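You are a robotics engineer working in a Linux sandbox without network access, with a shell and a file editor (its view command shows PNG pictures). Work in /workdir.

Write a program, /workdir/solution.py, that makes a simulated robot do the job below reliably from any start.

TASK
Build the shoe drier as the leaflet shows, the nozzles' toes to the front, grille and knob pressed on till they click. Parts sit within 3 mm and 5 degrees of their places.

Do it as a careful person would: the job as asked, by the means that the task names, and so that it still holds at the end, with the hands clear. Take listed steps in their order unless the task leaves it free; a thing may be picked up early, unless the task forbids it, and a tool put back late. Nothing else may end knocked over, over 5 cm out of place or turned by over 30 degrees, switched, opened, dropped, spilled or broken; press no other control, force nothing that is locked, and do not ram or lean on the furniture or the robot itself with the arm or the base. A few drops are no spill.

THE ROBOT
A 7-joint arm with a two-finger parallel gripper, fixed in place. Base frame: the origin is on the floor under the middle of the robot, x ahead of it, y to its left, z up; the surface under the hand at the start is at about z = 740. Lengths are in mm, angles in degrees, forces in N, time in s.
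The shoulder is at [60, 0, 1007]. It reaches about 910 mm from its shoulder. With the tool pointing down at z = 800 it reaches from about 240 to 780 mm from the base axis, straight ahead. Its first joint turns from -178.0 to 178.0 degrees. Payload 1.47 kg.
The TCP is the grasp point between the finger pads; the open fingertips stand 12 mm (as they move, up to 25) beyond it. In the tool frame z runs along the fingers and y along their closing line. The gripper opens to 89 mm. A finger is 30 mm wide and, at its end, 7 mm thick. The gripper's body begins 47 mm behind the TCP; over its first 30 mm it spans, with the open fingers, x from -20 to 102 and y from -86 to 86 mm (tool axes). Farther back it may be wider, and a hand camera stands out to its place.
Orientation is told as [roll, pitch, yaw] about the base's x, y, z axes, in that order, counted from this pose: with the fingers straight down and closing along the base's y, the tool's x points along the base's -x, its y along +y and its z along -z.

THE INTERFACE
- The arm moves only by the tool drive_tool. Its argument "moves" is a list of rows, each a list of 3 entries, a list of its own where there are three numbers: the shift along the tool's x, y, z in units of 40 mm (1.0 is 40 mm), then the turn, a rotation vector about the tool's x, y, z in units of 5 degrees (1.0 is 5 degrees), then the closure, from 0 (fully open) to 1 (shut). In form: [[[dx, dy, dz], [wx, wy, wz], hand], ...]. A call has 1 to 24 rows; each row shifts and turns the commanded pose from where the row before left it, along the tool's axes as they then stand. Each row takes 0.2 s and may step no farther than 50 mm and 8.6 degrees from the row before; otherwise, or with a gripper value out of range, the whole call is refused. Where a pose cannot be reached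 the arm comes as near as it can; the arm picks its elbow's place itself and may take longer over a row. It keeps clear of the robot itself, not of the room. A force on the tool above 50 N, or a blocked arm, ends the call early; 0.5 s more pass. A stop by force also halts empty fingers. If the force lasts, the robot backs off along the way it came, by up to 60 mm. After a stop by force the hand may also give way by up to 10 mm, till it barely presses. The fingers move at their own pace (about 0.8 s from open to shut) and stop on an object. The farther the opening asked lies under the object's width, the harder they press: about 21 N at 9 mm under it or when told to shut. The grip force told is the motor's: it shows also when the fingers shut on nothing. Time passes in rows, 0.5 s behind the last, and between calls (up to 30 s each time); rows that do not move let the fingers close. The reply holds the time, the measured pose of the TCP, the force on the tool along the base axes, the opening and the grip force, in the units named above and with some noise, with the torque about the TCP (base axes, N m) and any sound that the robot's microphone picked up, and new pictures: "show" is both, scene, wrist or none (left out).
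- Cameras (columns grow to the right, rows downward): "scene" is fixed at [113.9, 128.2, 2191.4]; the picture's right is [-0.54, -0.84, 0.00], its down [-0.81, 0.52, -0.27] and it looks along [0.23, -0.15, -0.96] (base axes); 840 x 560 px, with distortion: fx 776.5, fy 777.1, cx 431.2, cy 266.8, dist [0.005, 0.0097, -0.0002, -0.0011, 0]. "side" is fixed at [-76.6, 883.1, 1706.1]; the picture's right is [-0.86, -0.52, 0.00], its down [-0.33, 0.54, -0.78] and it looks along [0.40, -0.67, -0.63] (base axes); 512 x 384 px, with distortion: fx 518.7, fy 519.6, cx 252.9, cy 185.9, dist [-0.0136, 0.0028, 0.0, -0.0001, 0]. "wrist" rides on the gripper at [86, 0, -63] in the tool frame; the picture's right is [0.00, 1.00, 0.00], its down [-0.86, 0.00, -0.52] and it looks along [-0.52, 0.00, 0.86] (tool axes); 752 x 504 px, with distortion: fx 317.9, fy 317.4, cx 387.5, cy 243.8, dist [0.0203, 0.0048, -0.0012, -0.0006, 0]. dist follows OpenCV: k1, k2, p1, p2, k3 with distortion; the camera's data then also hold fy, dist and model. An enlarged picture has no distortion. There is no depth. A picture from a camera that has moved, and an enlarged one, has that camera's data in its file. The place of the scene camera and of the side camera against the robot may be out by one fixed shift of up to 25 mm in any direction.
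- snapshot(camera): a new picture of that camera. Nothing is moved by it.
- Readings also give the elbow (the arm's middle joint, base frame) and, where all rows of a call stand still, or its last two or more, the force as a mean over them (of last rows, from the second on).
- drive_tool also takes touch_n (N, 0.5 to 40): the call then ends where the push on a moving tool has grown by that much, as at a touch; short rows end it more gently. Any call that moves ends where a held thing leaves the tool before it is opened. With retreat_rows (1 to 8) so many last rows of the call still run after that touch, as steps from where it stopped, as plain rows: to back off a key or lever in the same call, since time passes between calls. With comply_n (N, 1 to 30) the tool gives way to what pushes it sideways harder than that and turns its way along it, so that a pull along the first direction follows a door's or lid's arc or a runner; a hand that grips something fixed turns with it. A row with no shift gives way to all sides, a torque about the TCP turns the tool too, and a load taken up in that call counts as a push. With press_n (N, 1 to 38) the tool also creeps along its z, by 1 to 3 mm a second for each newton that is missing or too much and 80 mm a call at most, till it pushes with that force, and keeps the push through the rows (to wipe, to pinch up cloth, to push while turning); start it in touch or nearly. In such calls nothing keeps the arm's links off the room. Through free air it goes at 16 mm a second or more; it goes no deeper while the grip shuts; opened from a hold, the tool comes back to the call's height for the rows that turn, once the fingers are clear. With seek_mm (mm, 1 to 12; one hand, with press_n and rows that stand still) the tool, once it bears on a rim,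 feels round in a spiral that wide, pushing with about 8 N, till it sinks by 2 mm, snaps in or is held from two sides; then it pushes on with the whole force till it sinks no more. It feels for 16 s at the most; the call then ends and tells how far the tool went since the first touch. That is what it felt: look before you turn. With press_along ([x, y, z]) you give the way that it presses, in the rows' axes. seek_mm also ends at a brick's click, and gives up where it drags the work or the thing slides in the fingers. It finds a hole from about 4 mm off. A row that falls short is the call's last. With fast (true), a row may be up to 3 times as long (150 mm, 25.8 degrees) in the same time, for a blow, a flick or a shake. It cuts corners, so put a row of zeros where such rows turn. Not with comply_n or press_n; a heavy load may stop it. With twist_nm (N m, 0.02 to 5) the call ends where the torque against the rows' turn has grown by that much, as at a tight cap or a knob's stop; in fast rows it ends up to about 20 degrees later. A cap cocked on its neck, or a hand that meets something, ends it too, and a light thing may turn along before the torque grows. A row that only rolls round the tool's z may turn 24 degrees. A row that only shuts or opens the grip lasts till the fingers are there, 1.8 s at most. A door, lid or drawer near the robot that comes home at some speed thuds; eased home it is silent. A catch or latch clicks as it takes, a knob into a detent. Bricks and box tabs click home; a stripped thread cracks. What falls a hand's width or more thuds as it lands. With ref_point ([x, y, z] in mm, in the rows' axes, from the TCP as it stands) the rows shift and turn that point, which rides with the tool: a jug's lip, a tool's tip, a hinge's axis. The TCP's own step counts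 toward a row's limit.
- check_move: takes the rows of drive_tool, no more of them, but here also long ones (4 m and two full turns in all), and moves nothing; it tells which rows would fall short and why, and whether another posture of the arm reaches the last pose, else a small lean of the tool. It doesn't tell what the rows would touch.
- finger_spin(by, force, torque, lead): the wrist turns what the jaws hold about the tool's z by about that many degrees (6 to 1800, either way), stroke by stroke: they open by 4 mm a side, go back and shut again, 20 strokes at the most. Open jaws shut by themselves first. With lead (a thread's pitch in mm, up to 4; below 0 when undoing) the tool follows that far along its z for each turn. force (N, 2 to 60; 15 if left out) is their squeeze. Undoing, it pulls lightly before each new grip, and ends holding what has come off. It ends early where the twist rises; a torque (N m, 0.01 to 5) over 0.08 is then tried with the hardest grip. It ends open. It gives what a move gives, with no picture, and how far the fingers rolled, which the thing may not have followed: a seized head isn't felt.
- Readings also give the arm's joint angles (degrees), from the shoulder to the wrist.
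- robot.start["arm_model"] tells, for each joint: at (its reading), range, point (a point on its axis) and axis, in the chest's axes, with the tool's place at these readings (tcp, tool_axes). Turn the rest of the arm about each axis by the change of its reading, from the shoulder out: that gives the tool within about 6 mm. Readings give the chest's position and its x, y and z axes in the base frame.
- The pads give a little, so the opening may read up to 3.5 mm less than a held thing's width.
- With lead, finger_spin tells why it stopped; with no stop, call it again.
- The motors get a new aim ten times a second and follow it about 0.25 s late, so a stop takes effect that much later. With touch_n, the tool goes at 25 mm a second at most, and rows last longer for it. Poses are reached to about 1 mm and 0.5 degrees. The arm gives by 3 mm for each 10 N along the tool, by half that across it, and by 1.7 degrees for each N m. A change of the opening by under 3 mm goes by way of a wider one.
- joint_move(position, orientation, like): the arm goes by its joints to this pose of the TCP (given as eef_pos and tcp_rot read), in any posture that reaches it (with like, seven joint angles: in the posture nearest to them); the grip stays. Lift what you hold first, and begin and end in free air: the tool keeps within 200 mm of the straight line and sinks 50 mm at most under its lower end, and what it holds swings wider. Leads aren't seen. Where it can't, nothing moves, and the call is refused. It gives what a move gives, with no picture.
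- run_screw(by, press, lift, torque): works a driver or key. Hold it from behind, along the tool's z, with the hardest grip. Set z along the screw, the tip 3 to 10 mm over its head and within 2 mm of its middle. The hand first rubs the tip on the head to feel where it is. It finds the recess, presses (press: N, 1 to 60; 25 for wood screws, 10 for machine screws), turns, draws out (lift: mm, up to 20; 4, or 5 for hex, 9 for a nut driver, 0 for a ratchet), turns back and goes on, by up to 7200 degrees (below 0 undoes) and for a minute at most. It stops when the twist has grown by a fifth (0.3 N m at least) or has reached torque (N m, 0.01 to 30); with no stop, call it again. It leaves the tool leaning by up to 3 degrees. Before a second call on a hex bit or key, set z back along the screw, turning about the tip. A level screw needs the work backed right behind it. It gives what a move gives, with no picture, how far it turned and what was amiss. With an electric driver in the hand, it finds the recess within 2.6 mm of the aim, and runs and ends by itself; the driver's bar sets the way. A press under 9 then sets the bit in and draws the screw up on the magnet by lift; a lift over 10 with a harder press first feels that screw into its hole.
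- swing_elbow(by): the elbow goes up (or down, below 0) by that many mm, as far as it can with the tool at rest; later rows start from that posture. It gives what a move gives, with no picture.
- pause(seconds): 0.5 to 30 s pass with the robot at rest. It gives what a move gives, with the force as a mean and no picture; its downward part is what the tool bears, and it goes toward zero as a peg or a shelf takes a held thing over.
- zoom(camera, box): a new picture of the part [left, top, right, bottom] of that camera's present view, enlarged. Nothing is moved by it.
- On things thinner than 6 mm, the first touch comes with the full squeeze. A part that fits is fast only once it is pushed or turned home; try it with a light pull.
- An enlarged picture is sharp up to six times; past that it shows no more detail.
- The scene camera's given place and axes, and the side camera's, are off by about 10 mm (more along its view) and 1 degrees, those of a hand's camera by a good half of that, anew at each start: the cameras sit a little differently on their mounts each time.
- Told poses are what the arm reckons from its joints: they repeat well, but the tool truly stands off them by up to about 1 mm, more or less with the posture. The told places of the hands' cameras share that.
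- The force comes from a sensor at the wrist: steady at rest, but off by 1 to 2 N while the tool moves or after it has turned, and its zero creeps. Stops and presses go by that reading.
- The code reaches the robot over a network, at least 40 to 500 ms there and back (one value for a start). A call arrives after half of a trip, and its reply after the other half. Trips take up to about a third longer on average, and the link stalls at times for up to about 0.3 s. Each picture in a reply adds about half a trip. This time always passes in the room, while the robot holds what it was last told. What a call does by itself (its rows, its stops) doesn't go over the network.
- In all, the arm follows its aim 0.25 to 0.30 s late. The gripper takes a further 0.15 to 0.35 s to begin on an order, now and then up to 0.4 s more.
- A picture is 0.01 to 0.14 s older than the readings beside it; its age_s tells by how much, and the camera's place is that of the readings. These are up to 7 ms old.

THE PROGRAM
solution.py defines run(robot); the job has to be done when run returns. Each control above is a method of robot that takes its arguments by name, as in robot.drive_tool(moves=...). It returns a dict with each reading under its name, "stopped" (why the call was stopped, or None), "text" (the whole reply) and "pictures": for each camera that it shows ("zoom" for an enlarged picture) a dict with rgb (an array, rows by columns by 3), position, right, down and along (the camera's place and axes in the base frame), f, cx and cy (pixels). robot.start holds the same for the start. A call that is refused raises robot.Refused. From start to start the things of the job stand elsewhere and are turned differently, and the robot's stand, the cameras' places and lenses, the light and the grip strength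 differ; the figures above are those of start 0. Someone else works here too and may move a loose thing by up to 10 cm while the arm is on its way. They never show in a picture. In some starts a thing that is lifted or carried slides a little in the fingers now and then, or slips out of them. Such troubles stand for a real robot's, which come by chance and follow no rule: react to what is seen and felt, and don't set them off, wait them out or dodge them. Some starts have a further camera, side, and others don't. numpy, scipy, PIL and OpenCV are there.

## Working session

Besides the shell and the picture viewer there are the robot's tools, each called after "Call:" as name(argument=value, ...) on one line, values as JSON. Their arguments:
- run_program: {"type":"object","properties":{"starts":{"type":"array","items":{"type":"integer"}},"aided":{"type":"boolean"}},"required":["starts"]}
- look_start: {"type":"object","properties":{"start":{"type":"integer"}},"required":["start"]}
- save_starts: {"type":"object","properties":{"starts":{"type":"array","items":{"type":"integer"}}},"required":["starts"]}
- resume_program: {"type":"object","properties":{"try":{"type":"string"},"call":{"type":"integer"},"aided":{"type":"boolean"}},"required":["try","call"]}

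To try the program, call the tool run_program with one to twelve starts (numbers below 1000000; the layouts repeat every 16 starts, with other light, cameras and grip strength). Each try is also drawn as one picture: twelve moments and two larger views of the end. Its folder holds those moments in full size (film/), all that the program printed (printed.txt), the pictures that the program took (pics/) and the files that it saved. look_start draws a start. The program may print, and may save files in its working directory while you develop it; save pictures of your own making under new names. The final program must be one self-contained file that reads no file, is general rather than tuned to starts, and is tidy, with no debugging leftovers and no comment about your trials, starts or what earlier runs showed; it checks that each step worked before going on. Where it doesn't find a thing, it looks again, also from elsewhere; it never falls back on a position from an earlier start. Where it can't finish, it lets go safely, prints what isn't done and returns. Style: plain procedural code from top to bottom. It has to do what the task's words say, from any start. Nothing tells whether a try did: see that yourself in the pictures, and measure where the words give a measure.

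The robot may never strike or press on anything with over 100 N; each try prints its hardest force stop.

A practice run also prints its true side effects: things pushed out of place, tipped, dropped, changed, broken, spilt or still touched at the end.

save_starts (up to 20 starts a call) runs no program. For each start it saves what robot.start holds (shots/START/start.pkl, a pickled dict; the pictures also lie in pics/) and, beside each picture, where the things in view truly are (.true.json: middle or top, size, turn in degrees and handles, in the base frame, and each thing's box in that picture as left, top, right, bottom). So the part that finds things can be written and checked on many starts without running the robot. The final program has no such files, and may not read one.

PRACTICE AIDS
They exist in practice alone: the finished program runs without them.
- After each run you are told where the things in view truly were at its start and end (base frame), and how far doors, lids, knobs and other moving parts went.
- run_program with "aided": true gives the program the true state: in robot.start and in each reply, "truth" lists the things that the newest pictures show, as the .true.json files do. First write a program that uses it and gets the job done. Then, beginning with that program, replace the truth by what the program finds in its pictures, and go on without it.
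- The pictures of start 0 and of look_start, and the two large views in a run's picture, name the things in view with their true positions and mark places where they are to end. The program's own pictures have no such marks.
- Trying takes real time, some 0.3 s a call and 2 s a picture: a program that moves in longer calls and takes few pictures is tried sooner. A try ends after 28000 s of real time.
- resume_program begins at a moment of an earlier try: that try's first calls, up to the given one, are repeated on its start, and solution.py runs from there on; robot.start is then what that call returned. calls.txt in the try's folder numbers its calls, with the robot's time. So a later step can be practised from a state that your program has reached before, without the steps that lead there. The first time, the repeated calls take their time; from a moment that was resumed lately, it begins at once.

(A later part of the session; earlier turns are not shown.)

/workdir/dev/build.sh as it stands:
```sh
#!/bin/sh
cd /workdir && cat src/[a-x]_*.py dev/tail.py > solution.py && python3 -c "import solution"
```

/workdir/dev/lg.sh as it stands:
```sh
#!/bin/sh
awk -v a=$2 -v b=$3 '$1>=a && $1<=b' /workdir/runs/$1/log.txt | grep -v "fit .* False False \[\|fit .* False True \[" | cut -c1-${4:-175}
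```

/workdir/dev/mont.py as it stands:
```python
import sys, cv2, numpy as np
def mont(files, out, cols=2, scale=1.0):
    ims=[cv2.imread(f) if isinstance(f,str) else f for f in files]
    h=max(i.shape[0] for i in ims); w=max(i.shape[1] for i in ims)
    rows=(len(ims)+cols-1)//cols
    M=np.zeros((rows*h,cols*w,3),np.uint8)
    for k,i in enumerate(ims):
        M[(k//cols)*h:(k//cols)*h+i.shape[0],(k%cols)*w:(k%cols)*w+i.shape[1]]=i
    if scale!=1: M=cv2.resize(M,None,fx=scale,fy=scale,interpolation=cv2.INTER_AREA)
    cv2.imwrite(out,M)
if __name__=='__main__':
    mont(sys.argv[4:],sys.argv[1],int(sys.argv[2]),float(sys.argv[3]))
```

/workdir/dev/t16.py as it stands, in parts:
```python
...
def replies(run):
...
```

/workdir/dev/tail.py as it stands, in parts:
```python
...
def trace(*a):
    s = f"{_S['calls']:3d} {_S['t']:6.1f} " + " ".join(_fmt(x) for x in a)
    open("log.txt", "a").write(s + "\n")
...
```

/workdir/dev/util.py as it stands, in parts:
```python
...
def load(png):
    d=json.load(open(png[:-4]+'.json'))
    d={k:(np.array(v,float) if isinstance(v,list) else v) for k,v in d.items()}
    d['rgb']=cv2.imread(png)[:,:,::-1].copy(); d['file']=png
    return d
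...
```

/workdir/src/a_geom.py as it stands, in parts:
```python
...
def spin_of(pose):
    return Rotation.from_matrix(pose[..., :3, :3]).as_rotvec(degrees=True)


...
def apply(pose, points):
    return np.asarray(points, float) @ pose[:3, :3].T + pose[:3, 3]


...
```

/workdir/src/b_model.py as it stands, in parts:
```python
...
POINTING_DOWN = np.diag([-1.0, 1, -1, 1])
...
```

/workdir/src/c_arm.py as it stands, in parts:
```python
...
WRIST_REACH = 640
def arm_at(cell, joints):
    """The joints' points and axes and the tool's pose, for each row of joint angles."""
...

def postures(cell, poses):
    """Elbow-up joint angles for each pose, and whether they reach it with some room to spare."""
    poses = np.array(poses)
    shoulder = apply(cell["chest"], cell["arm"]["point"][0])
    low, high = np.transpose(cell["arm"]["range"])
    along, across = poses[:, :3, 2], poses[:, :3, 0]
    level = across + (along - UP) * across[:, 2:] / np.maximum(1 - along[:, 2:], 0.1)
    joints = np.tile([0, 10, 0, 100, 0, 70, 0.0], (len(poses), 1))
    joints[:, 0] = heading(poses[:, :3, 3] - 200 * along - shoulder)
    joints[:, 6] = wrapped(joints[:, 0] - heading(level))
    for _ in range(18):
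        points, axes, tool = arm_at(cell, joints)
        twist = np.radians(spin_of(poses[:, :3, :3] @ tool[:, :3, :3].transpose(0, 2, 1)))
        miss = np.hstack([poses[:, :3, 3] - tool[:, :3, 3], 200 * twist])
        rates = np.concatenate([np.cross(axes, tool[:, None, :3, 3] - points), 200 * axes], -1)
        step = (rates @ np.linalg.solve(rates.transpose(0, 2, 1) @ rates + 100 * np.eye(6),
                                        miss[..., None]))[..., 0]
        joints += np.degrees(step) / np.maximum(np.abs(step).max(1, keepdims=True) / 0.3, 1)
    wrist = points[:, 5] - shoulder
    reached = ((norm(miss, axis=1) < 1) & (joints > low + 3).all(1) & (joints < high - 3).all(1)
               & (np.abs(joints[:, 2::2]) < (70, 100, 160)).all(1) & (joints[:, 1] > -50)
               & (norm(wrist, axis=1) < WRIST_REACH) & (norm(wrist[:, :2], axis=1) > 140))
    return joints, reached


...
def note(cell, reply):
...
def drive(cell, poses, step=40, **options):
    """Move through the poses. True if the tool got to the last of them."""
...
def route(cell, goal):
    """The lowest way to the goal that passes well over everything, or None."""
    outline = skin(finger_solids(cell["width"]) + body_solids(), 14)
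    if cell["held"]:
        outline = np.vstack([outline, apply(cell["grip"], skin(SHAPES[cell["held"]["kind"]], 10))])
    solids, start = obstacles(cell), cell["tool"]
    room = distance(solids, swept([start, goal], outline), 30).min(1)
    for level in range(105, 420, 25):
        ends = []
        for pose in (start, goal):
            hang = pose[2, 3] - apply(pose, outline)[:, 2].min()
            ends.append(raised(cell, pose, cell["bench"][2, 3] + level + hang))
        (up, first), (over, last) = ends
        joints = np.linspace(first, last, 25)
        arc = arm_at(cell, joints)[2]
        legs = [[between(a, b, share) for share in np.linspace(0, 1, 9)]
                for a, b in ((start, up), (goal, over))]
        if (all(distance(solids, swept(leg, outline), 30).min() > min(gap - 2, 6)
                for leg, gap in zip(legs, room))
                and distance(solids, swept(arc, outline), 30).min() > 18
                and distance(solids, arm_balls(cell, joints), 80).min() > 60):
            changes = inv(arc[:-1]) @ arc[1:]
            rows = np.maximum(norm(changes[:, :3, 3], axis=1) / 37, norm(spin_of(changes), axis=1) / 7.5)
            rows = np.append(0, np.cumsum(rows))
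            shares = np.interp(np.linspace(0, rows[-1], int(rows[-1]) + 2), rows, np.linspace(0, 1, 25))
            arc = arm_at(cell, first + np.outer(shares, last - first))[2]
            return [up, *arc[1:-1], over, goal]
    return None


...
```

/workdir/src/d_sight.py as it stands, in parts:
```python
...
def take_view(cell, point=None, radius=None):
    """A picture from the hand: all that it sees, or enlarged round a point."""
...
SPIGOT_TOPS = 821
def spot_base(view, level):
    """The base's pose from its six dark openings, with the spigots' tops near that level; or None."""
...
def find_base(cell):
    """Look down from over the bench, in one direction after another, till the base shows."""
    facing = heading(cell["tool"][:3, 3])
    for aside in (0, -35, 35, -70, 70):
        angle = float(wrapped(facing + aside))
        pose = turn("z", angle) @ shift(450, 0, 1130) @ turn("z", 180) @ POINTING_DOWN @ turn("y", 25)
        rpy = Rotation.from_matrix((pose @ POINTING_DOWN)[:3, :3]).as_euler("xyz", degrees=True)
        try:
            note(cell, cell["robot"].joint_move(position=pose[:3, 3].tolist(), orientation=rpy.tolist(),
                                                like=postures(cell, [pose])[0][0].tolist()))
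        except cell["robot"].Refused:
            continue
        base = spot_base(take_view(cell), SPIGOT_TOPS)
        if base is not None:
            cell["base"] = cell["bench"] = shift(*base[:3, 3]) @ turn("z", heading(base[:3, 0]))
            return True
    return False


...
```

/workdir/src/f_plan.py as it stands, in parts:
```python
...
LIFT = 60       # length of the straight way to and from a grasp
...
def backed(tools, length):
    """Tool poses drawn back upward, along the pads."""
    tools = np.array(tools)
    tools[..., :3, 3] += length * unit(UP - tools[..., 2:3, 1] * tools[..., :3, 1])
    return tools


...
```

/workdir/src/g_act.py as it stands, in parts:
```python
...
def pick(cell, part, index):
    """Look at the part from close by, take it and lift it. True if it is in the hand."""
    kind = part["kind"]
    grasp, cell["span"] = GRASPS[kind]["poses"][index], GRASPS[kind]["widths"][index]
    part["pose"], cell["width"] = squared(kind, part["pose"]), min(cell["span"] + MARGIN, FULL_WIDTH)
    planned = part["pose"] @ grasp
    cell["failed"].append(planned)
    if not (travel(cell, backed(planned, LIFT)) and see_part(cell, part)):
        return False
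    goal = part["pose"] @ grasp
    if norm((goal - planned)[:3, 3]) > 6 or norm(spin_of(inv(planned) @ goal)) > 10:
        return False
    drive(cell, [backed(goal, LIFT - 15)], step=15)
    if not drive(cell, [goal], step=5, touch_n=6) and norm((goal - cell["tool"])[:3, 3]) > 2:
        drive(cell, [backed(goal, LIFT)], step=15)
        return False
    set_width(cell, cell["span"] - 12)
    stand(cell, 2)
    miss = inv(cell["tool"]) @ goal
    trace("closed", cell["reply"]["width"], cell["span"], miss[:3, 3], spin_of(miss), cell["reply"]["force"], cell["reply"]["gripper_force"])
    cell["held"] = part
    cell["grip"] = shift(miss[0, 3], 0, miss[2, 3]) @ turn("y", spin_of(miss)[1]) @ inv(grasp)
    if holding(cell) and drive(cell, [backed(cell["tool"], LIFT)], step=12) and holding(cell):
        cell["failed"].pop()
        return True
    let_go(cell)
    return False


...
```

```bash
cd /workdir; ls dev runs; cat dev/t16.py; cat dev/sum.sh; cat dev/rep.py; cd dev; python t16.py 013
```

```text
dev:
a.txt
b.txt
build.sh
cal.pkl
cal2.pkl
cell0.pkl
cell1.pkl
cell10.pkl
cell11.pkl
cell12.pkl
cell13.pkl
cell14.pkl
cell15.pkl
cell2.pkl
cell3.pkl
cell4.pkl
cell5.pkl
cell6.pkl
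cell7.pkl
cell8.pkl
cell9.pkl
e1.py
e2.py
e3.py
lg.sh
m1.py
m2.py
m3.py
m4.py
m5.py
m6.py
m7.py
meas.py
mont.py
o1.png
o_cartridge.png
o_knob.png
o_nozzle.png
o_riser.png
off.py
rep.py
sum.sh
t1.py
t10.py
t11.py
t12.py
t13.py
t14.py
t15.py
t16.py
t2.py
t3.py
t4.py
t5.py
t6.py
t7.py
t8.py
t9.py
tail.py
util.py
x1.py
x2.py
xlib.py

runs:
002_start0
004_start18
005_start16
006_start1
006_start15
006_start2
006_start4
007_start10
007_start11
007_start12
007_start13
007_start14
007_start3
007_start32
007_start5
007_start6
007_start7
007_start8
007_start9
008_start24
008_start25
009_start3
009_start6
010_start24
011_start24
012_start24
013_start17
013_start20
013_start23
013_start27
013_start31
013_start34
013_start35
013_start48
from off import *
import re
def replies(run):
    out=[]
    for b in open(run+'/replies.txt').read().split('--- ')[1:]:
        d={'n':int(b.split()[0]),'name':b.split()[1],'text':b}
        for l in b.splitlines()[1:]:
            m=re.match(r'([a-z_ ]+): ([\[\-\d].*)$',l)
            if m:
                try: d[m[1]]=json.loads(m[2])
                except: pass
        if 'eef_pos' in d: out.append(d)
    return out
if __name__=='__main__':
  for run in sorted(glob.glob('/workdir/runs/'+sys.argv[1]+'*')):
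    R=replies(run); cell=pickle.load(open(sorted(glob.glob(run+'/c[0-9]*.pkl'))[-1],'rb'))
    T=[shift(*r['eef_pos'])@turn('xyz',r['tcp_rot'])@POINTING_DOWN for r in R]; J=np.array([r['joint angles'] for r in R]); Q,ok=postures(cell,T)
    e=norm(arm_at(cell,J)[0][:,3]-arm_at(cell,Q)[0][:,3],axis=1); n=[r['n'] for r in R]
    print(run[-8:],'elbow off',np.percentile(e,[50,90,100]).round(),'j3 off',np.percentile(abs(J-Q)[:,2],[50,90,100]).round(),'max',abs(J).max(0).round(),'leant',[r['n'] for r in R if 'leant' in r['text']],'short',[r['n'] for r in R if 'out of reach' in r['text']][:8])
    if len(sys.argv)>2:
        for r,j,q,ee in zip(R,J,Q,e):
            if int(sys.argv[2])<=r['n']<=int(sys.argv[3]) and 'touch' not in r['text'] and int(r['text'].split('rows=')[1].split()[0])>7: print(r['n'],r['eef_pos'],j.round(),q.round(),round(ee))
#!/bin/sh
for d in /workdir/runs/$1*; do echo "== $(basename $d): $(head -c 300 $d/printed.txt | tr '\n' ' ')"; grep -E "FAILED|GONE|NO |STOPPED|ROUND|SURVEY.*'|sought|pressed|pop|thud|crack|END" $d/log.txt | cut -c1-${2:-130} | head -${3:-24}; done
import sys,re
t=open(sys.argv[1]+'/replies.txt').read().split('--- ')[1:]
for b in t:
    n=int(b.split()[0])
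    if int(sys.argv[2])<=n<=int(sys.argv[3]):
        print(re.sub(r"(\.\d\d)\d+",r"\1",' | '.join(l for l in b.splitlines() if not l.startswith(('chest','elbow')+(() if len(sys.argv)>4 else ('joint',))))))
_start17 elbow off [ 37.  96. 247.] j3 off [ 33.  53. 118.] max [ 95.  65. 118. 171.  65. 118. 147.] leant [] short []
_start20 elbow off [ 18.  88. 164.] j3 off [17. 46. 72.] max [104.  75.  76. 163. 116. 121. 131.] leant [] short []
_start23 elbow off [ 37. 111. 169.] j3 off [ 24.  95. 133.] max [160.  69. 130. 164. 126. 111. 114.] leant [] short []
_start27 elbow off [ 17.  62. 185.] j3 off [17. 33. 66.] max [ 72.  58.  62. 172.  62. 127. 130.] leant [] short []
_start31 elbow off [ 34.  87. 150.] j3 off [27. 48. 63.] max [ 83.  81.  62. 163.  76.  96. 120.] leant [] short [189, 191]
_start34 elbow off [27. 50. 91.] j3 off [17. 29. 50.] max [ 72.  72.  52. 174.  47. 102. 127.] leant [] short []
_start35 elbow off [ 66. 229. 383.] j3 off [ 92. 145. 218.] max [150.  94. 161. 162.  70. 119. 139.] leant [] short []
_start48 elbow off [236. 346. 446.] j3 off [ 82. 113. 159.] max [176. 100. 142. 164. 163. 133. 147.] leant [508, 509, 534, 536, 537] short [181, 191, 193, 200, 210, 220, 248, 258]
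```

```bash
cd /workdir; cat dev/off.py; cat dev/t6.py; cat dev/t14.py
```

```text
from util import *
import time, os
for f in sorted(glob.glob('/workdir/src/[a-x]_*.py')): exec(compile(open(f).read(),f,'exec'))
SURVEYS={int(d.split('start')[1])%16:d for d in sorted(glob.glob('/workdir/runs/00[67]_start*'))}
def survey_data(s):
    d=SURVEYS[s]; cell=pickle.load(open(d+'/cell.pkl','rb'))
    views=[as_view(cell,load(f),89) for f in sorted(glob.glob(d+'/pics/*_zoom.png'))[-10:]]
    return cell,views
NAMES={'drip collar':'collar','air tube':'air tube','riser tube':'riser','nozzle':'nozzle','charcoal cartridge':'cartridge'}
def draw(view, items, scale=1, others=()):
    im=np.clip(view['image'][:,:,::-1],0,255).astype(np.uint8)
    im=cv2.resize(im,None,fx=scale,fy=scale,interpolation=cv2.INTER_CUBIC)
    for kind,pose in items:
        _,px,n=visible_edges(kind,pose,view,list(view['fingers'])+list(others))
        g=edge_gaps(view,px,n)
        for p,gg in zip(px,g): cv2.circle(im,tuple(np.round(((p+.5)*scale-.5)*16).astype(int).tolist()),12,(0,255,0) if gg<1.5 else (0,0,255),-1,cv2.LINE_AA,4)
    return im
def state(run,n):
    run=run if run.startswith('/') else '/workdir/runs/'+run
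    C=sorted(glob.glob(run+'/c[0-9]*.pkl')); Z=sorted(glob.glob(run+'/pics/*_zoom.png'),key=lambda f:int(os.path.basename(f).split('_')[0]))
    i=C.index(f'{run}/c{n:03d}.pkl'); cell=pickle.load(open(C[i],'rb'))
    return cell, as_view(cell,load(Z[i]),cell['reply']['width'])
def logged(run,word):
    return [(int(l.split()[0]),l) for l in open('/workdir/runs/'+run+'/log.txt') if word in l]
from off import *
import off
off.trace=lambda *a: None
for s in map(int,sys.argv[1:]):
    cell=pickle.load(open(f'cell{s}.pkl','rb')); t0=time.time(); out=[]; cell['failed']=[]
    for i,st in enumerate(SEATS):
      for it in range(6):
        goal=cell['base']@st['pose']; P=[p for p in cell['parts'] if p['kind']==st['kind'] and p['place'] is None]
        best=best_plan(cell,P,goal)
        if best is None: out.append('FAIL'+st['kind']); P[0].update(pose=goal,place=i); break
        k=best['part']['kind']; g=GRASPS[k]['poses'][best['grasp']]
        out.append(f"{k[:3]}:{best['cost']:.1f}"+(f"/p{angle_between(g[:3,2],-UP):.0f}w{GRASPS[k]['widths'][best['grasp']]:.0f}" if g[2,2]>-.999 else ''))
        if best['station'] is None: best['part'].update(pose=goal,place=i); break
        best['part'].update(pose=best['station']); out[-1]='>'+out[-1]+str(apply(inv(cell['base']),best['station'][:3,3]).round())
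    print(s,round(time.time()-t0),' '.join(out))
import off, sys
from off import *
def circle(radius, height, at=(0, 0)):
    angles = np.linspace(0, 2 * np.pi, 60 if radius>5 else 12, endpoint=False)[:, None] + [0, 0.01]
    return np.stack([at[0] + radius * np.cos(angles), at[1] + radius * np.sin(angles), np.full(angles.shape, height)], -1)
def line(a,b,step=3):
    a, b = np.array(a, float), np.array(b, float); count=12
    along = (np.arange(count)[:, None] + [0.5, 0.55]) / count
    return a + along[..., None] * (b - a)
off.circle=circle; off.line=line
def model(kind,p):
    if kind=='cartridge': return [cylinder(p[0],p[1],p[2])],[circle(p[3],p[2]+.1)]
    if kind=='knob': return [cylinder(p[0],p[1],p[2])],[]
    if kind=='riser': return [cylinder(p[0],p[1],p[2],p[3]),cylinder(p[4],p[5],p[1])],[]
    if kind=='air tube': return [cylinder(p[0],p[1],p[2],p[3])],[]
    if kind=='collar': return [cylinder(p[0],p[1],p[2],p[3])],[]
    if kind=='nozzle':
        H=shift(p[0],0,p[1])@turn('y',p[2]); hh=np.array(p[3:6])
        ribs=[np.array([x+s*p[13],y,p[12]+hh[2]*np.sqrt(1-(x/hh[0])**2-(y/hh[1])**2)]) for x in p[10]+p[11]*np.arange(-2,3) for s in (-1,1) for y in (-5,-2.5,0,2.5,5)]
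        return [cylinder(p[6],p[7],39),cylinder(p[8],p[9],p[7]),solid(EGG,H,hh)],[apply(H,[[q,q+(0,.1,0)] for q in ribs])]
P0={'cartridge':[10.7,1.5,44,1.3],'knob':[14.7,0,17.5],'riser':[18,15,65,15.85,15.2,2],'nozzle':[12,49.3,-21.2,38,18.9,13.5,18,15,15.2,2,5.0,8.3,0.3,1.0]}
def alledges(kind,p,pose,view):
    so,ma=model(kind,p); so=placed(pose,so); eye=view['pose'][:3,3]
    E=[apply(pose,m) for m in ma]; K=[np.ones(len(e),bool) for e in E]
    for b in so:
        e=edges_of(b,eye); E.append(e); K.append(distance([o for o in so if o is not b],e[:,0],4)>2.5)
    return np.concatenate(E),np.concatenate(K),so
for kind in sys.argv[1:]:
    inst={}
    for run in ('009_start3','009_start6'):
        for n,l in logged(run,'side '+kind):
            cell,view=state(run,n); i=int(l.split('[')[1].split(']')[0]); part=cell['parts'][i]
            view['block']=in_the_way(kind,part['pose'],view,obstacles(cell,[part]))
            inst.setdefault((run,i),[part['pose'],[]])[1].append(view)
    for run in ('008_start24','008_start25'):
        for n,l in logged(run,'grip '+kind)[::2]:
            cell,view=state(run,n); pose=cell['tool']@cell['grip']; view['block']=view['fingers']; view['hand']=1
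            view['pose']=cell['tool']@CAMERA@cell['mount']
            inst[(run,n)]=[pose,[view]]
    inst=list(inst.values()); p=np.array(P0[kind],float); V=[(k,v) for k,(_,vs) in enumerate(inst) for v in vs]
    x=np.zeros(len(p)+6*len(inst)+3*len(V)); x[:len(p)]=p
    sig=np.r_[np.full(len(p),2.),np.ravel([[.7,.7,.7,1,1,1] if 'hand' in vs[0] else [3,3,0.3,.3,.3,5] if ps[2,2]>.9 else [3,3,1,3,3,3] for ps,vs in inst]),np.full(3*len(V),0.4)]; x0=x.copy()
    if kind=='nozzle': sig[13]=0.02
    def poseof(x,j):
        k=V[j][0]; c=x[len(p)+6*k:][:6]; ps=inst[k][0]
        return shift(*x[len(p)+6*len(inst)+3*j:][:3])@nudged(ps,shift(*ps[:3,3]),c)
    for reach in (7,6,5,4,3,3,2,2):
        T=[]
        for j,(k,v) in enumerate(V):
            E,K,so=alledges(kind,x[:len(p)],poseof(x,j),v); px=project(v,E)
            K&=in_picture(v,px[:,0])&~hidden(so+v['block'],E[:,0],v['pose'][:3,3])
            if 'hand' not in v and inst[k][0][2,2]>.9: K&=E[:,0,2]-poseof(x,j)[2,3]>3.2
            nn=unit(px[K,1]-px[K,0])@[[0,1],[-1,0]]; o,c=edge_offsets(v,px[K,0],nn,reach)
            T.append((K,px[K,0]+o[:,None]*nn,nn,np.sqrt(c)))
        def res(x):
            r=[((project(v,alledges(kind,x[:len(p)],poseof(x,j),v)[0][K,0])-t)*nn).sum(1)*c for j,((k,v),(K,t,nn,c)) in enumerate(zip(V,T))]
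            r=np.concatenate(r); s=reach/3
            return np.r_[np.sign(r)*s*np.sqrt(np.log1p((r/s)**2))*0.7,(x-x0)/sig]
        R=least_squares(res,x,max_nfev=4); x=R.x
    sd=np.sqrt(np.diag(inv(R.jac.T@R.jac)))
    print(kind,x[:len(p)],'\n   sd',sd[:len(p)],np.std(R.fun)); print(x[len(p):len(p)+6*len(inst)].reshape(-1,6)); print(x[-3*len(V):].reshape(-1,3).T)
    ims=[]
    for j,(k,v) in enumerate(V):
        im=np.uint8(255*np.clip(v['image'][:,:,::-1]/255,0,1)**.7).copy()
        for q in project(v,alledges(kind,x[:len(p)],poseof(x,j),v)[0][T[j][0],0]): cv2.circle(im,tuple(np.round(q*16).astype(int).tolist()),12,(0,255,0),-1,cv2.LINE_AA,4)
        ims.append(im[:,126:626])
    mont(ims[2:6]+ims[-4:],f'o_{kind}.png',4,0.9)
    if kind=='nozzle':
        q=x[:len(p)]; H=shift(q[0],0,q[1])@turn('y',q[2]); xs=np.arange(-20,30,0.05)
        for h in (0,0.4,0.8,1.2):
            out=[]
            for j,(k,v) in enumerate(V):
                prof=0
                for y in (-4,-3,3,4):
                    pts=apply(poseof(x,j)@H,np.c_[xs,0*xs+y,h+q[5]*np.sqrt(1-(xs/q[3])**2-(y/q[4])**2)])
                    prof=prof+cv2.remap(v['image'].mean(-1),np.float32(project(v,pts))[None],None,cv2.INTER_CUBIC)[0]
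                if unit(v['pose'][:3,3]-pts.mean(0))@(poseof(x,j)@H)[:3,2]<0.55: continue
                d=ndimage.gaussian_filter1d(prof,3,order=1); row=[]
                for c in (-12,-3.7,4.7,13,21.4):
                    m=abs(xs-c)<3.5; row+=[xs[m][d[m].argmax()],xs[m][d[m].argmin()]]
                out.append(row)
            out=np.array(out); print(h,np.median(out,0),out.std(0))
            if h==0.4: print(out)
```

```bash
cd /workdir; python dev/rep.py runs/013_start31 183 193 j | cut -c1-520; cd dev; cat > t17.py <<'E'
from t16 import *
for run in sorted(glob.glob('/workdir/runs/013*')):
    R=replies(run); cell=pickle.load(open(sorted(glob.glob(run+'/c[0-9]*.pkl'))[-1],'rb'))
    J=np.array([r['joint angles'] for r in R]); P=arm_at(cell,J)[0]; d=norm(P[:,5]-apply(cell['chest'],cell['arm']['point'][0]),axis=1)
    i=np.argsort(-d)[:6]; print(run[-8:],[(R[k]['n'],round(d[k]),J[k,3]) for k in i])
for j4 in (0,10,20,25,30,35,40,50): 
    P=arm_at(cell,np.array([[0,30,0,j4,0,50,0.]]))[0]; print(j4,norm(P[:,5]-apply(cell['chest'],cell['arm']['point'][0]),axis=1))
E
python t17.py
```

```text
183 drive_tool rows=5 {} | time: 341.5 | eef_pos: [744.6, 322.4, 839.2] | tcp_rot: [-0.9, -25.4, -28.4] | force: [0.3, 0.6, -0.2] | torque: [-0.11, -0.13, -0.11] | width: 66.0 | gripper_force: 0.0 | joint angles: [40.0, 62.0, -19.3, 51.1, -6.5, 56.5, -116.0] | joints allow a turn about the tool's z of: [310.0, -70.0]
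184 zoom rows=0 {'camera': 'wrist', 'box': [146, 16, 631, 341]} | 1.56 times; it has an f, cx and cy of its own
185 drive_tool rows=3 {} | time: 343.3 | eef_pos: [746.1, 327.3, 827.0] | tcp_rot: [-5.1, -23.8, -26.4] | force: [0.6, 0.4, -0.3] | torque: [-0.11, -0.12, -0.1] | width: 66.0 | gripper_force: 0.1 | joint angles: [37.0, 73.8, -19.4, 29.7, -4.7, 69.5, -118.5] | joints allow a turn about the tool's z of: [300.0, -60.0]
186 drive_tool rows=10 {'touch_n': 6} | time: 345.9 | eef_pos: [744.1, 325.8, 780.0] | tcp_rot: [-6.4, -23.0, -25.4] | force: [0.0, 0.2, 0.0] | torque: [-0.01, 0.01, -0.02] | width: 66.0 | gripper_force: 0.1 | joint angles: [36.2, 81.1, -21.8, 23.4, -1.6, 69.8, -118.9] | joints allow a turn about the tool's z of: [0.0, 0.0]
187 drive_tool rows=1 {} | time: 347.3 | eef_pos: [744.0, 325.5, 779.9] | tcp_rot: [-6.4, -23.0, -25.4] | force: [0.0, -0.1, 0.1] | mean force: [-0.03, 0.1, 0.14] | torque: [0.01, 0.02, -0.01] | width: 53.5 | gripper_force: 21.7 | joint angles: [36.2, 81.2, -21.8, 23.2, -1.6, 70.0, -118.9] | joints allow a turn about the tool's z of: [0.0, 0.0]
188 drive_tool rows=2 {} | time: 348.5 | eef_pos: [744.0, 325.6, 779.9] | tcp_rot: [-6.4, -23.0, -25.4] | force: [-0.1, 0.0, 0.0] | mean force: [-0.01, -0.02, 0.07] | torque: [0.0, 0.0, 0.0] | width: 53.5 | gripper_force: 21.6 | joint angles: [36.2, 81.2, -21.7, 23.2, -1.6, 70.0, -118.9] | joints allow a turn about the tool's z of: [0.0, 0.0]
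189 drive_tool rows=7 {} | time: 349.4 | eef_pos: [744.0, 325.6, 779.9] | tcp_rot: [-6.4, -23.0, -25.4] | force: [0.0, -0.1, 0.0] | torque: [0.01, 0.02, -0.01] | width: 53.5 | gripper_force: 21.6 | joint angles: [36.2, 81.2, -21.8, 23.2, -1.6, 70.0, -118.9] | out of reach, approached as far as the arm can: row 1 (row 1: the arm is stretched; short by 11.0 mm and 0.0 degrees) | joints allow a turn about the tool's z of: [300.0, -60.0]
190 drive_tool rows=1 {} | time: 350.6 | eef_pos: [744.0, 325.6, 779.9] | tcp_rot: [-6.4, -23.0, -25.4] | force: [0.1, 0.2, -0.2] | mean force: [0.01, 0.06, -0.07] | torque: [-0.02, 0.02, -0.01] | width: 66.5 | gripper_force: 0.0 | joint angles: [36.2, 81.2, -21.7, 23.2, -1.6, 70.0, -118.9] | joints allow a turn about the tool's z of: [300.0, -60.0]
191 drive_tool rows=6 {} | time: 351.8 | eef_pos: [742.6, 327.1, 803.1] | tcp_rot: [-6.5, -23.0, -25.4] | force: [-0.1, -0.1, 0.1] | torque: [0.0, 0.0, 0.0] | width: 66.5 | gripper_force: 0.1 | joint angles: [36.5, 79.1, -21.9, 23.3, -1.6, 71.9, -119.5] | out of reach, approached as far as the arm can: row 3 (row 3: the arm is stretched; short by 13.0 mm and 0.0 degrees) | joints allow a turn about the tool's z of: [300.0, -60.0]
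192 drive_tool rows=1 {} | time: 353.1 | eef_pos: [742.6, 327.2, 803.2] | tcp_rot: [-6.4, -23.0, -25.4] | force: [0.0, 0.0, 0.1] | mean force: [-0.11, 0.0, 0.18] | torque: [0.01, 0.01, -0.02] | width: 88.3 | gripper_force: 0.1 | joint angles: [36.5, 79.1, -21.9, 23.2, -1.6, 71.9, -119.5] | joints allow a turn about the tool's z of: [300.0, -60.0]
193 drive_tool rows=12 {} | time: 356.2 | eef_pos: [704.9, 265.8, 987.1] | tcp_rot: [17.3, 28.3, -51.5] | force: [0.3, 0.1, 0.6] | torque: [-0.06, 0.14, 0.08] | width: 88.3 | gripper_force: 0.0 | joint angles: [14.1, 44.9, -3.6, 55.0, 35.9, 78.5, -119.4] | joints allow a turn about the tool's z of: [300.0, -60.0]
_start17 [(26, 637, np.float64(44.5)), (24, 634, np.float64(47.4)), (189, 634, np.float64(47.4)), (183, 634, np.float64(47.9)), (185, 632, np.float64(48.8)), (187, 630, np.float64(50.8))]
_start20 [(264, 640, np.float64(41.5)), (257, 639, np.float64(43.4)), (258, 638, np.float64(43.7)), (261, 636, np.float64(45.8)), (26, 636, np.float64(46.0)), (262, 635, np.float64(46.9))]
_start23 [(254, 639, np.float64(43.4)), (250, 637, np.float64(45.0)), (248, 636, np.float64(46.2)), (403, 633, np.float64(48.1)), (411, 633, np.float64(48.5)), (409, 633, np.float64(48.5))]
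_start27 [(24, 638, np.float64(44.3)), (266, 632, np.float64(48.9)), (278, 631, np.float64(49.8)), (260, 630, np.float64(50.9)), (263, 627, np.float64(52.9)), (26, 625, np.float64(54.3))]
_start31 [(192, 649, np.float64(23.2)), (187, 649, np.float64(23.2)), (189, 649, np.float64(23.2)), (188, 649, np.float64(23.2)), (190, 649, np.float64(23.2)), (191, 649, np.float64(23.3))]
_start34 [(323, 637, np.float64(44.4)), (317, 635, np.float64(46.9)), (58, 631, np.float64(49.7)), (59, 631, np.float64(49.9)), (60, 631, np.float64(49.9)), (55, 631, np.float64(50.0))]
_start35 [(24, 636, np.float64(45.4)), (245, 624, np.float64(54.6)), (26, 623, np.float64(55.4)), (239, 622, np.float64(56.3)), (334, 621, np.float64(56.8)), (332, 621, np.float64(56.8))]
_start48 [(193, 636, np.float64(45.5)), (191, 635, np.float64(46.4)), (192, 635, np.float64(46.5)), (295, 634, np.float64(47.5)), (294, 634, np.float64(47.8)), (484, 634, np.float64(47.9))]
0 [636.]
10 [644.75]
20 [648.63]
25 [648.73]
30 [647.61]
35 [645.26]
40 [641.69]
50 [630.93]
```

```bash
cd /workdir; python - <<'E'
import re
p='src/c_arm.py'; s=open(p).read()
a=s.index("            changes = inv(arc[:-1]) @ arc[1:]")
s=s[:a]+'''            return up, first, last
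    return None


def swing_arm(cell, joints):
    """Go to a posture by the joints; if the robot declines that, by rows along the same path."""
    arc = arm_at(cell, np.linspace(cell["reply"]["joint angles"], joints, 12))[2]
    angles = Rotation.from_matrix((arc[-1] @ POINTING_DOWN)[:3, :3]).as_euler("xyz", degrees=True)
    try:
        return not note(cell, cell["robot"].joint_move(
            position=arc[-1, :3, 3].tolist(), orientation=angles.tolist(), like=joints.tolist()))["stopped"]
    except cell["robot"].Refused as refusal:
        trace("STOPPED refused", refusal)
        return drive(cell, arc[1:])


def travel(cell, goal):
    """Go up, over and down to the goal. True if the tool got there."""
    way = route(cell, goal)
    if way is None:
        trace("NO ROUTE")
        return False
    up, first, last = way
    stages = np.linspace(first, last, int(abs(last - first)[0] / 60) + 2)[1:]
    return drive(cell, [up]) and all(swing_arm(cell, joints) for joints in stages) and drive(cell, [goal])
'''
s=s.replace('''    """The lowest way to the goal that passes well over everything, or None."""''','''    """The lowest way to the goal that passes well over everything: its first pose and its postures; or None."""''')
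s=s.replace("def postures(cell, poses):","def postures(cell, poses, reach=WRIST_REACH):").replace("(norm(wrist, axis=1) < WRIST_REACH)","(norm(wrist, axis=1) < reach)")
open(p,'w').write(s)
p='src/d_sight.py'; s=open(p).read()
a=s.index("        rpy = Rotation.from_matrix((pose @ POINTING_DOWN)"); b=s.index("        base = spot_base(take_view(cell), SPIGOT_TOPS)")
s=s[:a]+"        swing_arm(cell, postures(cell, [pose])[0][0])\n"+s[b:]
open(p,'w').write(s)
p='src/g_act.py'; s=open(p).read()
s=s.replace('''    if norm((goal - planned)[:3, 3]) > 6 or norm(spin_of(inv(planned) @ goal)) > 10:
        return False
''','''    if (norm((goal - planned)[:3, 3]) > 6 or norm(spin_of(inv(planned) @ goal)) > 10
            or not postures(cell, [goal, backed(goal, LIFT)], WRIST_REACH + 6)[1].all()):
        trace("NO: the part is not as planned")
        return False
''')
open(p,'w').write(s)
E
sh dev/build.sh; sh dev/lg.sh 013_start20 40 110 200; python dev/rep.py runs/013_start20 1 1 j
```

```text
 43   97.0 closed 40.00 40.00 [0.13 0.32 0.74] [0.3  0.3  0.26] [0.00 -0.20 0.00] 27.80
 45   98.8 grip filter [0.98 0.95] [-1.59 -0.59  1.07] [ 0.41 -0.91  0.01] s002.jpg
 47  103.4 grip filter [0.88 0.84] [-0.21 -0.17  0.14] [ 0.09 -0.07  0.21] s003.jpg
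 48  103.4 seat base 1.00 134 [ 0.57  0.09 -0.08] [-0.05 -0.03  0.05] s004.jpg
 50  107.9 lowered [0.41 0.34 5.5 ] [0.20 0.00 0.70] True
 53  110.6 grip filter [0.87 0.84] [ 0.13 -0.04 -0.09] [0.07 0.05 0.01] s005.jpg
 54  110.6 seat base 1.00 132 [ 0.72  0.37 -0.04] [-0.02 -0.04  0.03] s006.jpg
 56  115.0 lowered [0.6  0.39 5.57] [-0.20 0.00 0.50] True
 57  120.0 STOPPED stopped in row 8: it sank and bears again, or is held from two sides; the commanded pose is now the measured one
 57  120.0 sought -1.11
 60  123.0 see filter 0.93 [-0.79  0.25  0.  ] 0.00 s007.jpg
 60  123.0 LEFT 0 0.83 0.31
 60  123.0 PLAN 1 grille [229.33 306.65 751.09] 3.07 0.00 False
 64  131.0 see grille 0.98 [-0.42  1.16 -0.  ] 0.00 s008.jpg
 68  137.2 closed 54.80 54.00 [ 0.17  0.01 -0.66] [-0.2  -0.   -0.14] [-0.20 -0.30 0.10] 28.20
 70  139.2 grip grille [0.90 0.88] [-0.35 -0.52  0.29] [-0.06 -0.02 -0.11] s009.jpg
 72  143.3 grip grille [0.79 0.76 0.72 0.75 0.75 0.42 0.81] [3.34 0.02 8.76] [-0.01 40.48 -0.  ] s010.jpg
 72  143.3 NO TOOL
 72  143.3 FAILED
 75  149.3 grip grille [0.86 0.82] [-1.22 -0.35  1.15] [0.11 0.04 0.1 ] s011.jpg
 76  151.5 lowered [ 0.96  0.25 16.18] [0.10 0.10 0.80] True
 78  156.4 grip grille [0.86 0.80] [-0.14 -0.01  0.22] [-0.13  0.03 -0.05] s012.jpg
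 80  160.4 lowered [ 0.08  0.15 -3.11] [-0.10 0.10 -0.10] False
 83  163.4 see grille 0.60 [-1.66  1.72  0.  ] 2.10 s013.jpg
 90  172.4 ROUND 3 {}
 90  172.4 PLAN 1 grille [192.91 643.19 789.19] 13.02 45.00 True
 94  178.4 see grille 0.45 [ 0.59 -1.32 -0.  ] 0.29 s014.jpg
 94  178.4 FAILED
101  186.9 fit grille True 0.86 True False [194.9  646.28 763.09] [ 0. -0.  1.]
101  186.9 ROUND 3 {}
101  186.9 PLAN 1 grille [194.9  646.28 751.09] 3.76 0.00 False
105  193.9 see grille 0.99 [-0.59  0.56 -0.  ] 0.00 s015.jpg
109  200.1 closed 54.80 54.00 [ 0.17 -0.15 -0.27] [ 0.4  -0.1  -0.06] [-0.40 0.00 0.30] 27.40
1 joint_move rows=0 {'position': [116.62, 434.62, 1130.0], 'orientation': [0.0, 25.00, -105.02], 'like': [84.27, -26.49, 0.06, 124.41, -4.63, 57.47, 11.00]} | time: 2.9 | eef_pos: [116.7, 434.3, 1130.3] | tcp_rot: [-0.1, 25.2, -105.0] | force: [-0.6, -0.3, -0.6] | torque: [0.06, -0.09, -0.03] | width: 88.8 | gripper_force: 0.1 | joint angles: [81.4, -26.7, 2.3, 124.6, -3.1, 57.2, 9.8]
```

```bash
cd /workdir/dev; cat util.py | head -40; python - <<'E'
from util import *
R='/workdir/runs/013_start20/'
mont([cv2.imread(R+f's{i:03d}.jpg') for i in (1,2,3,9,10,11,12,13,14)],'o1.png',3,0.75)
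E
```

```text
import json, glob, pickle, cv2, numpy as np, sys
from scipy.spatial.transform import Rotation as Rot
sys.path.insert(0,'/workdir/dev')
from mont import mont
np.set_printoptions(precision=2, suppress=True, linewidth=160)
def load(png):
    d=json.load(open(png[:-4]+'.json'))
    d={k:(np.array(v,float) if isinstance(v,list) else v) for k,v in d.items()}
    d['rgb']=cv2.imread(png)[:,:,::-1].copy(); d['file']=png
    return d
def proj0(d,P):
    R=np.array([d['right'],d['down'],d['along']])
    q=(P-d['position'])@R.T
    x,y=q[...,0]/q[...,2],q[...,1]/q[...,2]
    if 'dist' in d:
        k1,k2,p1,p2,k3=d['dist']; r=x*x+y*y; g=1+k1*r+k2*r*r
        x,y=x*g+2*p1*x*y+p2*(r+2*x*x),y*g+p1*(r+2*y*y)+2*p2*x*y
    return np.stack([d['cx']+d['f']*x,d['cy']+d.get('fy',d['f'])*y],-1)
# mat middle per layout (dev only), from the nozzle holders
OFF={0:(565,-385),1:(465,-235),2:(615,-235),3:(515,-285),4:(636,92),5:(465,-385),6:(515,-285),7:(615,-285),8:(515,-285),9:(515,-335),10:(515,-335),11:(515,-285),12:(515,-285),13:(515,-285),14:(515,-385),15:(565,-285)}
def frame(s):
    s%=16; a=np.radians(45 if s==4 else 0); R=np.array([[np.cos(a),-np.sin(a),0],[np.sin(a),np.cos(a),0],[0,0,1]])
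    T=np.eye(4); T[:3,:3]=R; T[:3,3]=np.array([*OFF[s],0])+R@[-15,335,0]; return T
def truth(s):
    th={}
    for f in glob.glob(f'/workdir/shots/{s%16}/pics/*.true.json'):
        for t in json.load(open(f))['things']: th[(t['name'],tuple(t['centre']))]=t
    return list(th.values())
```

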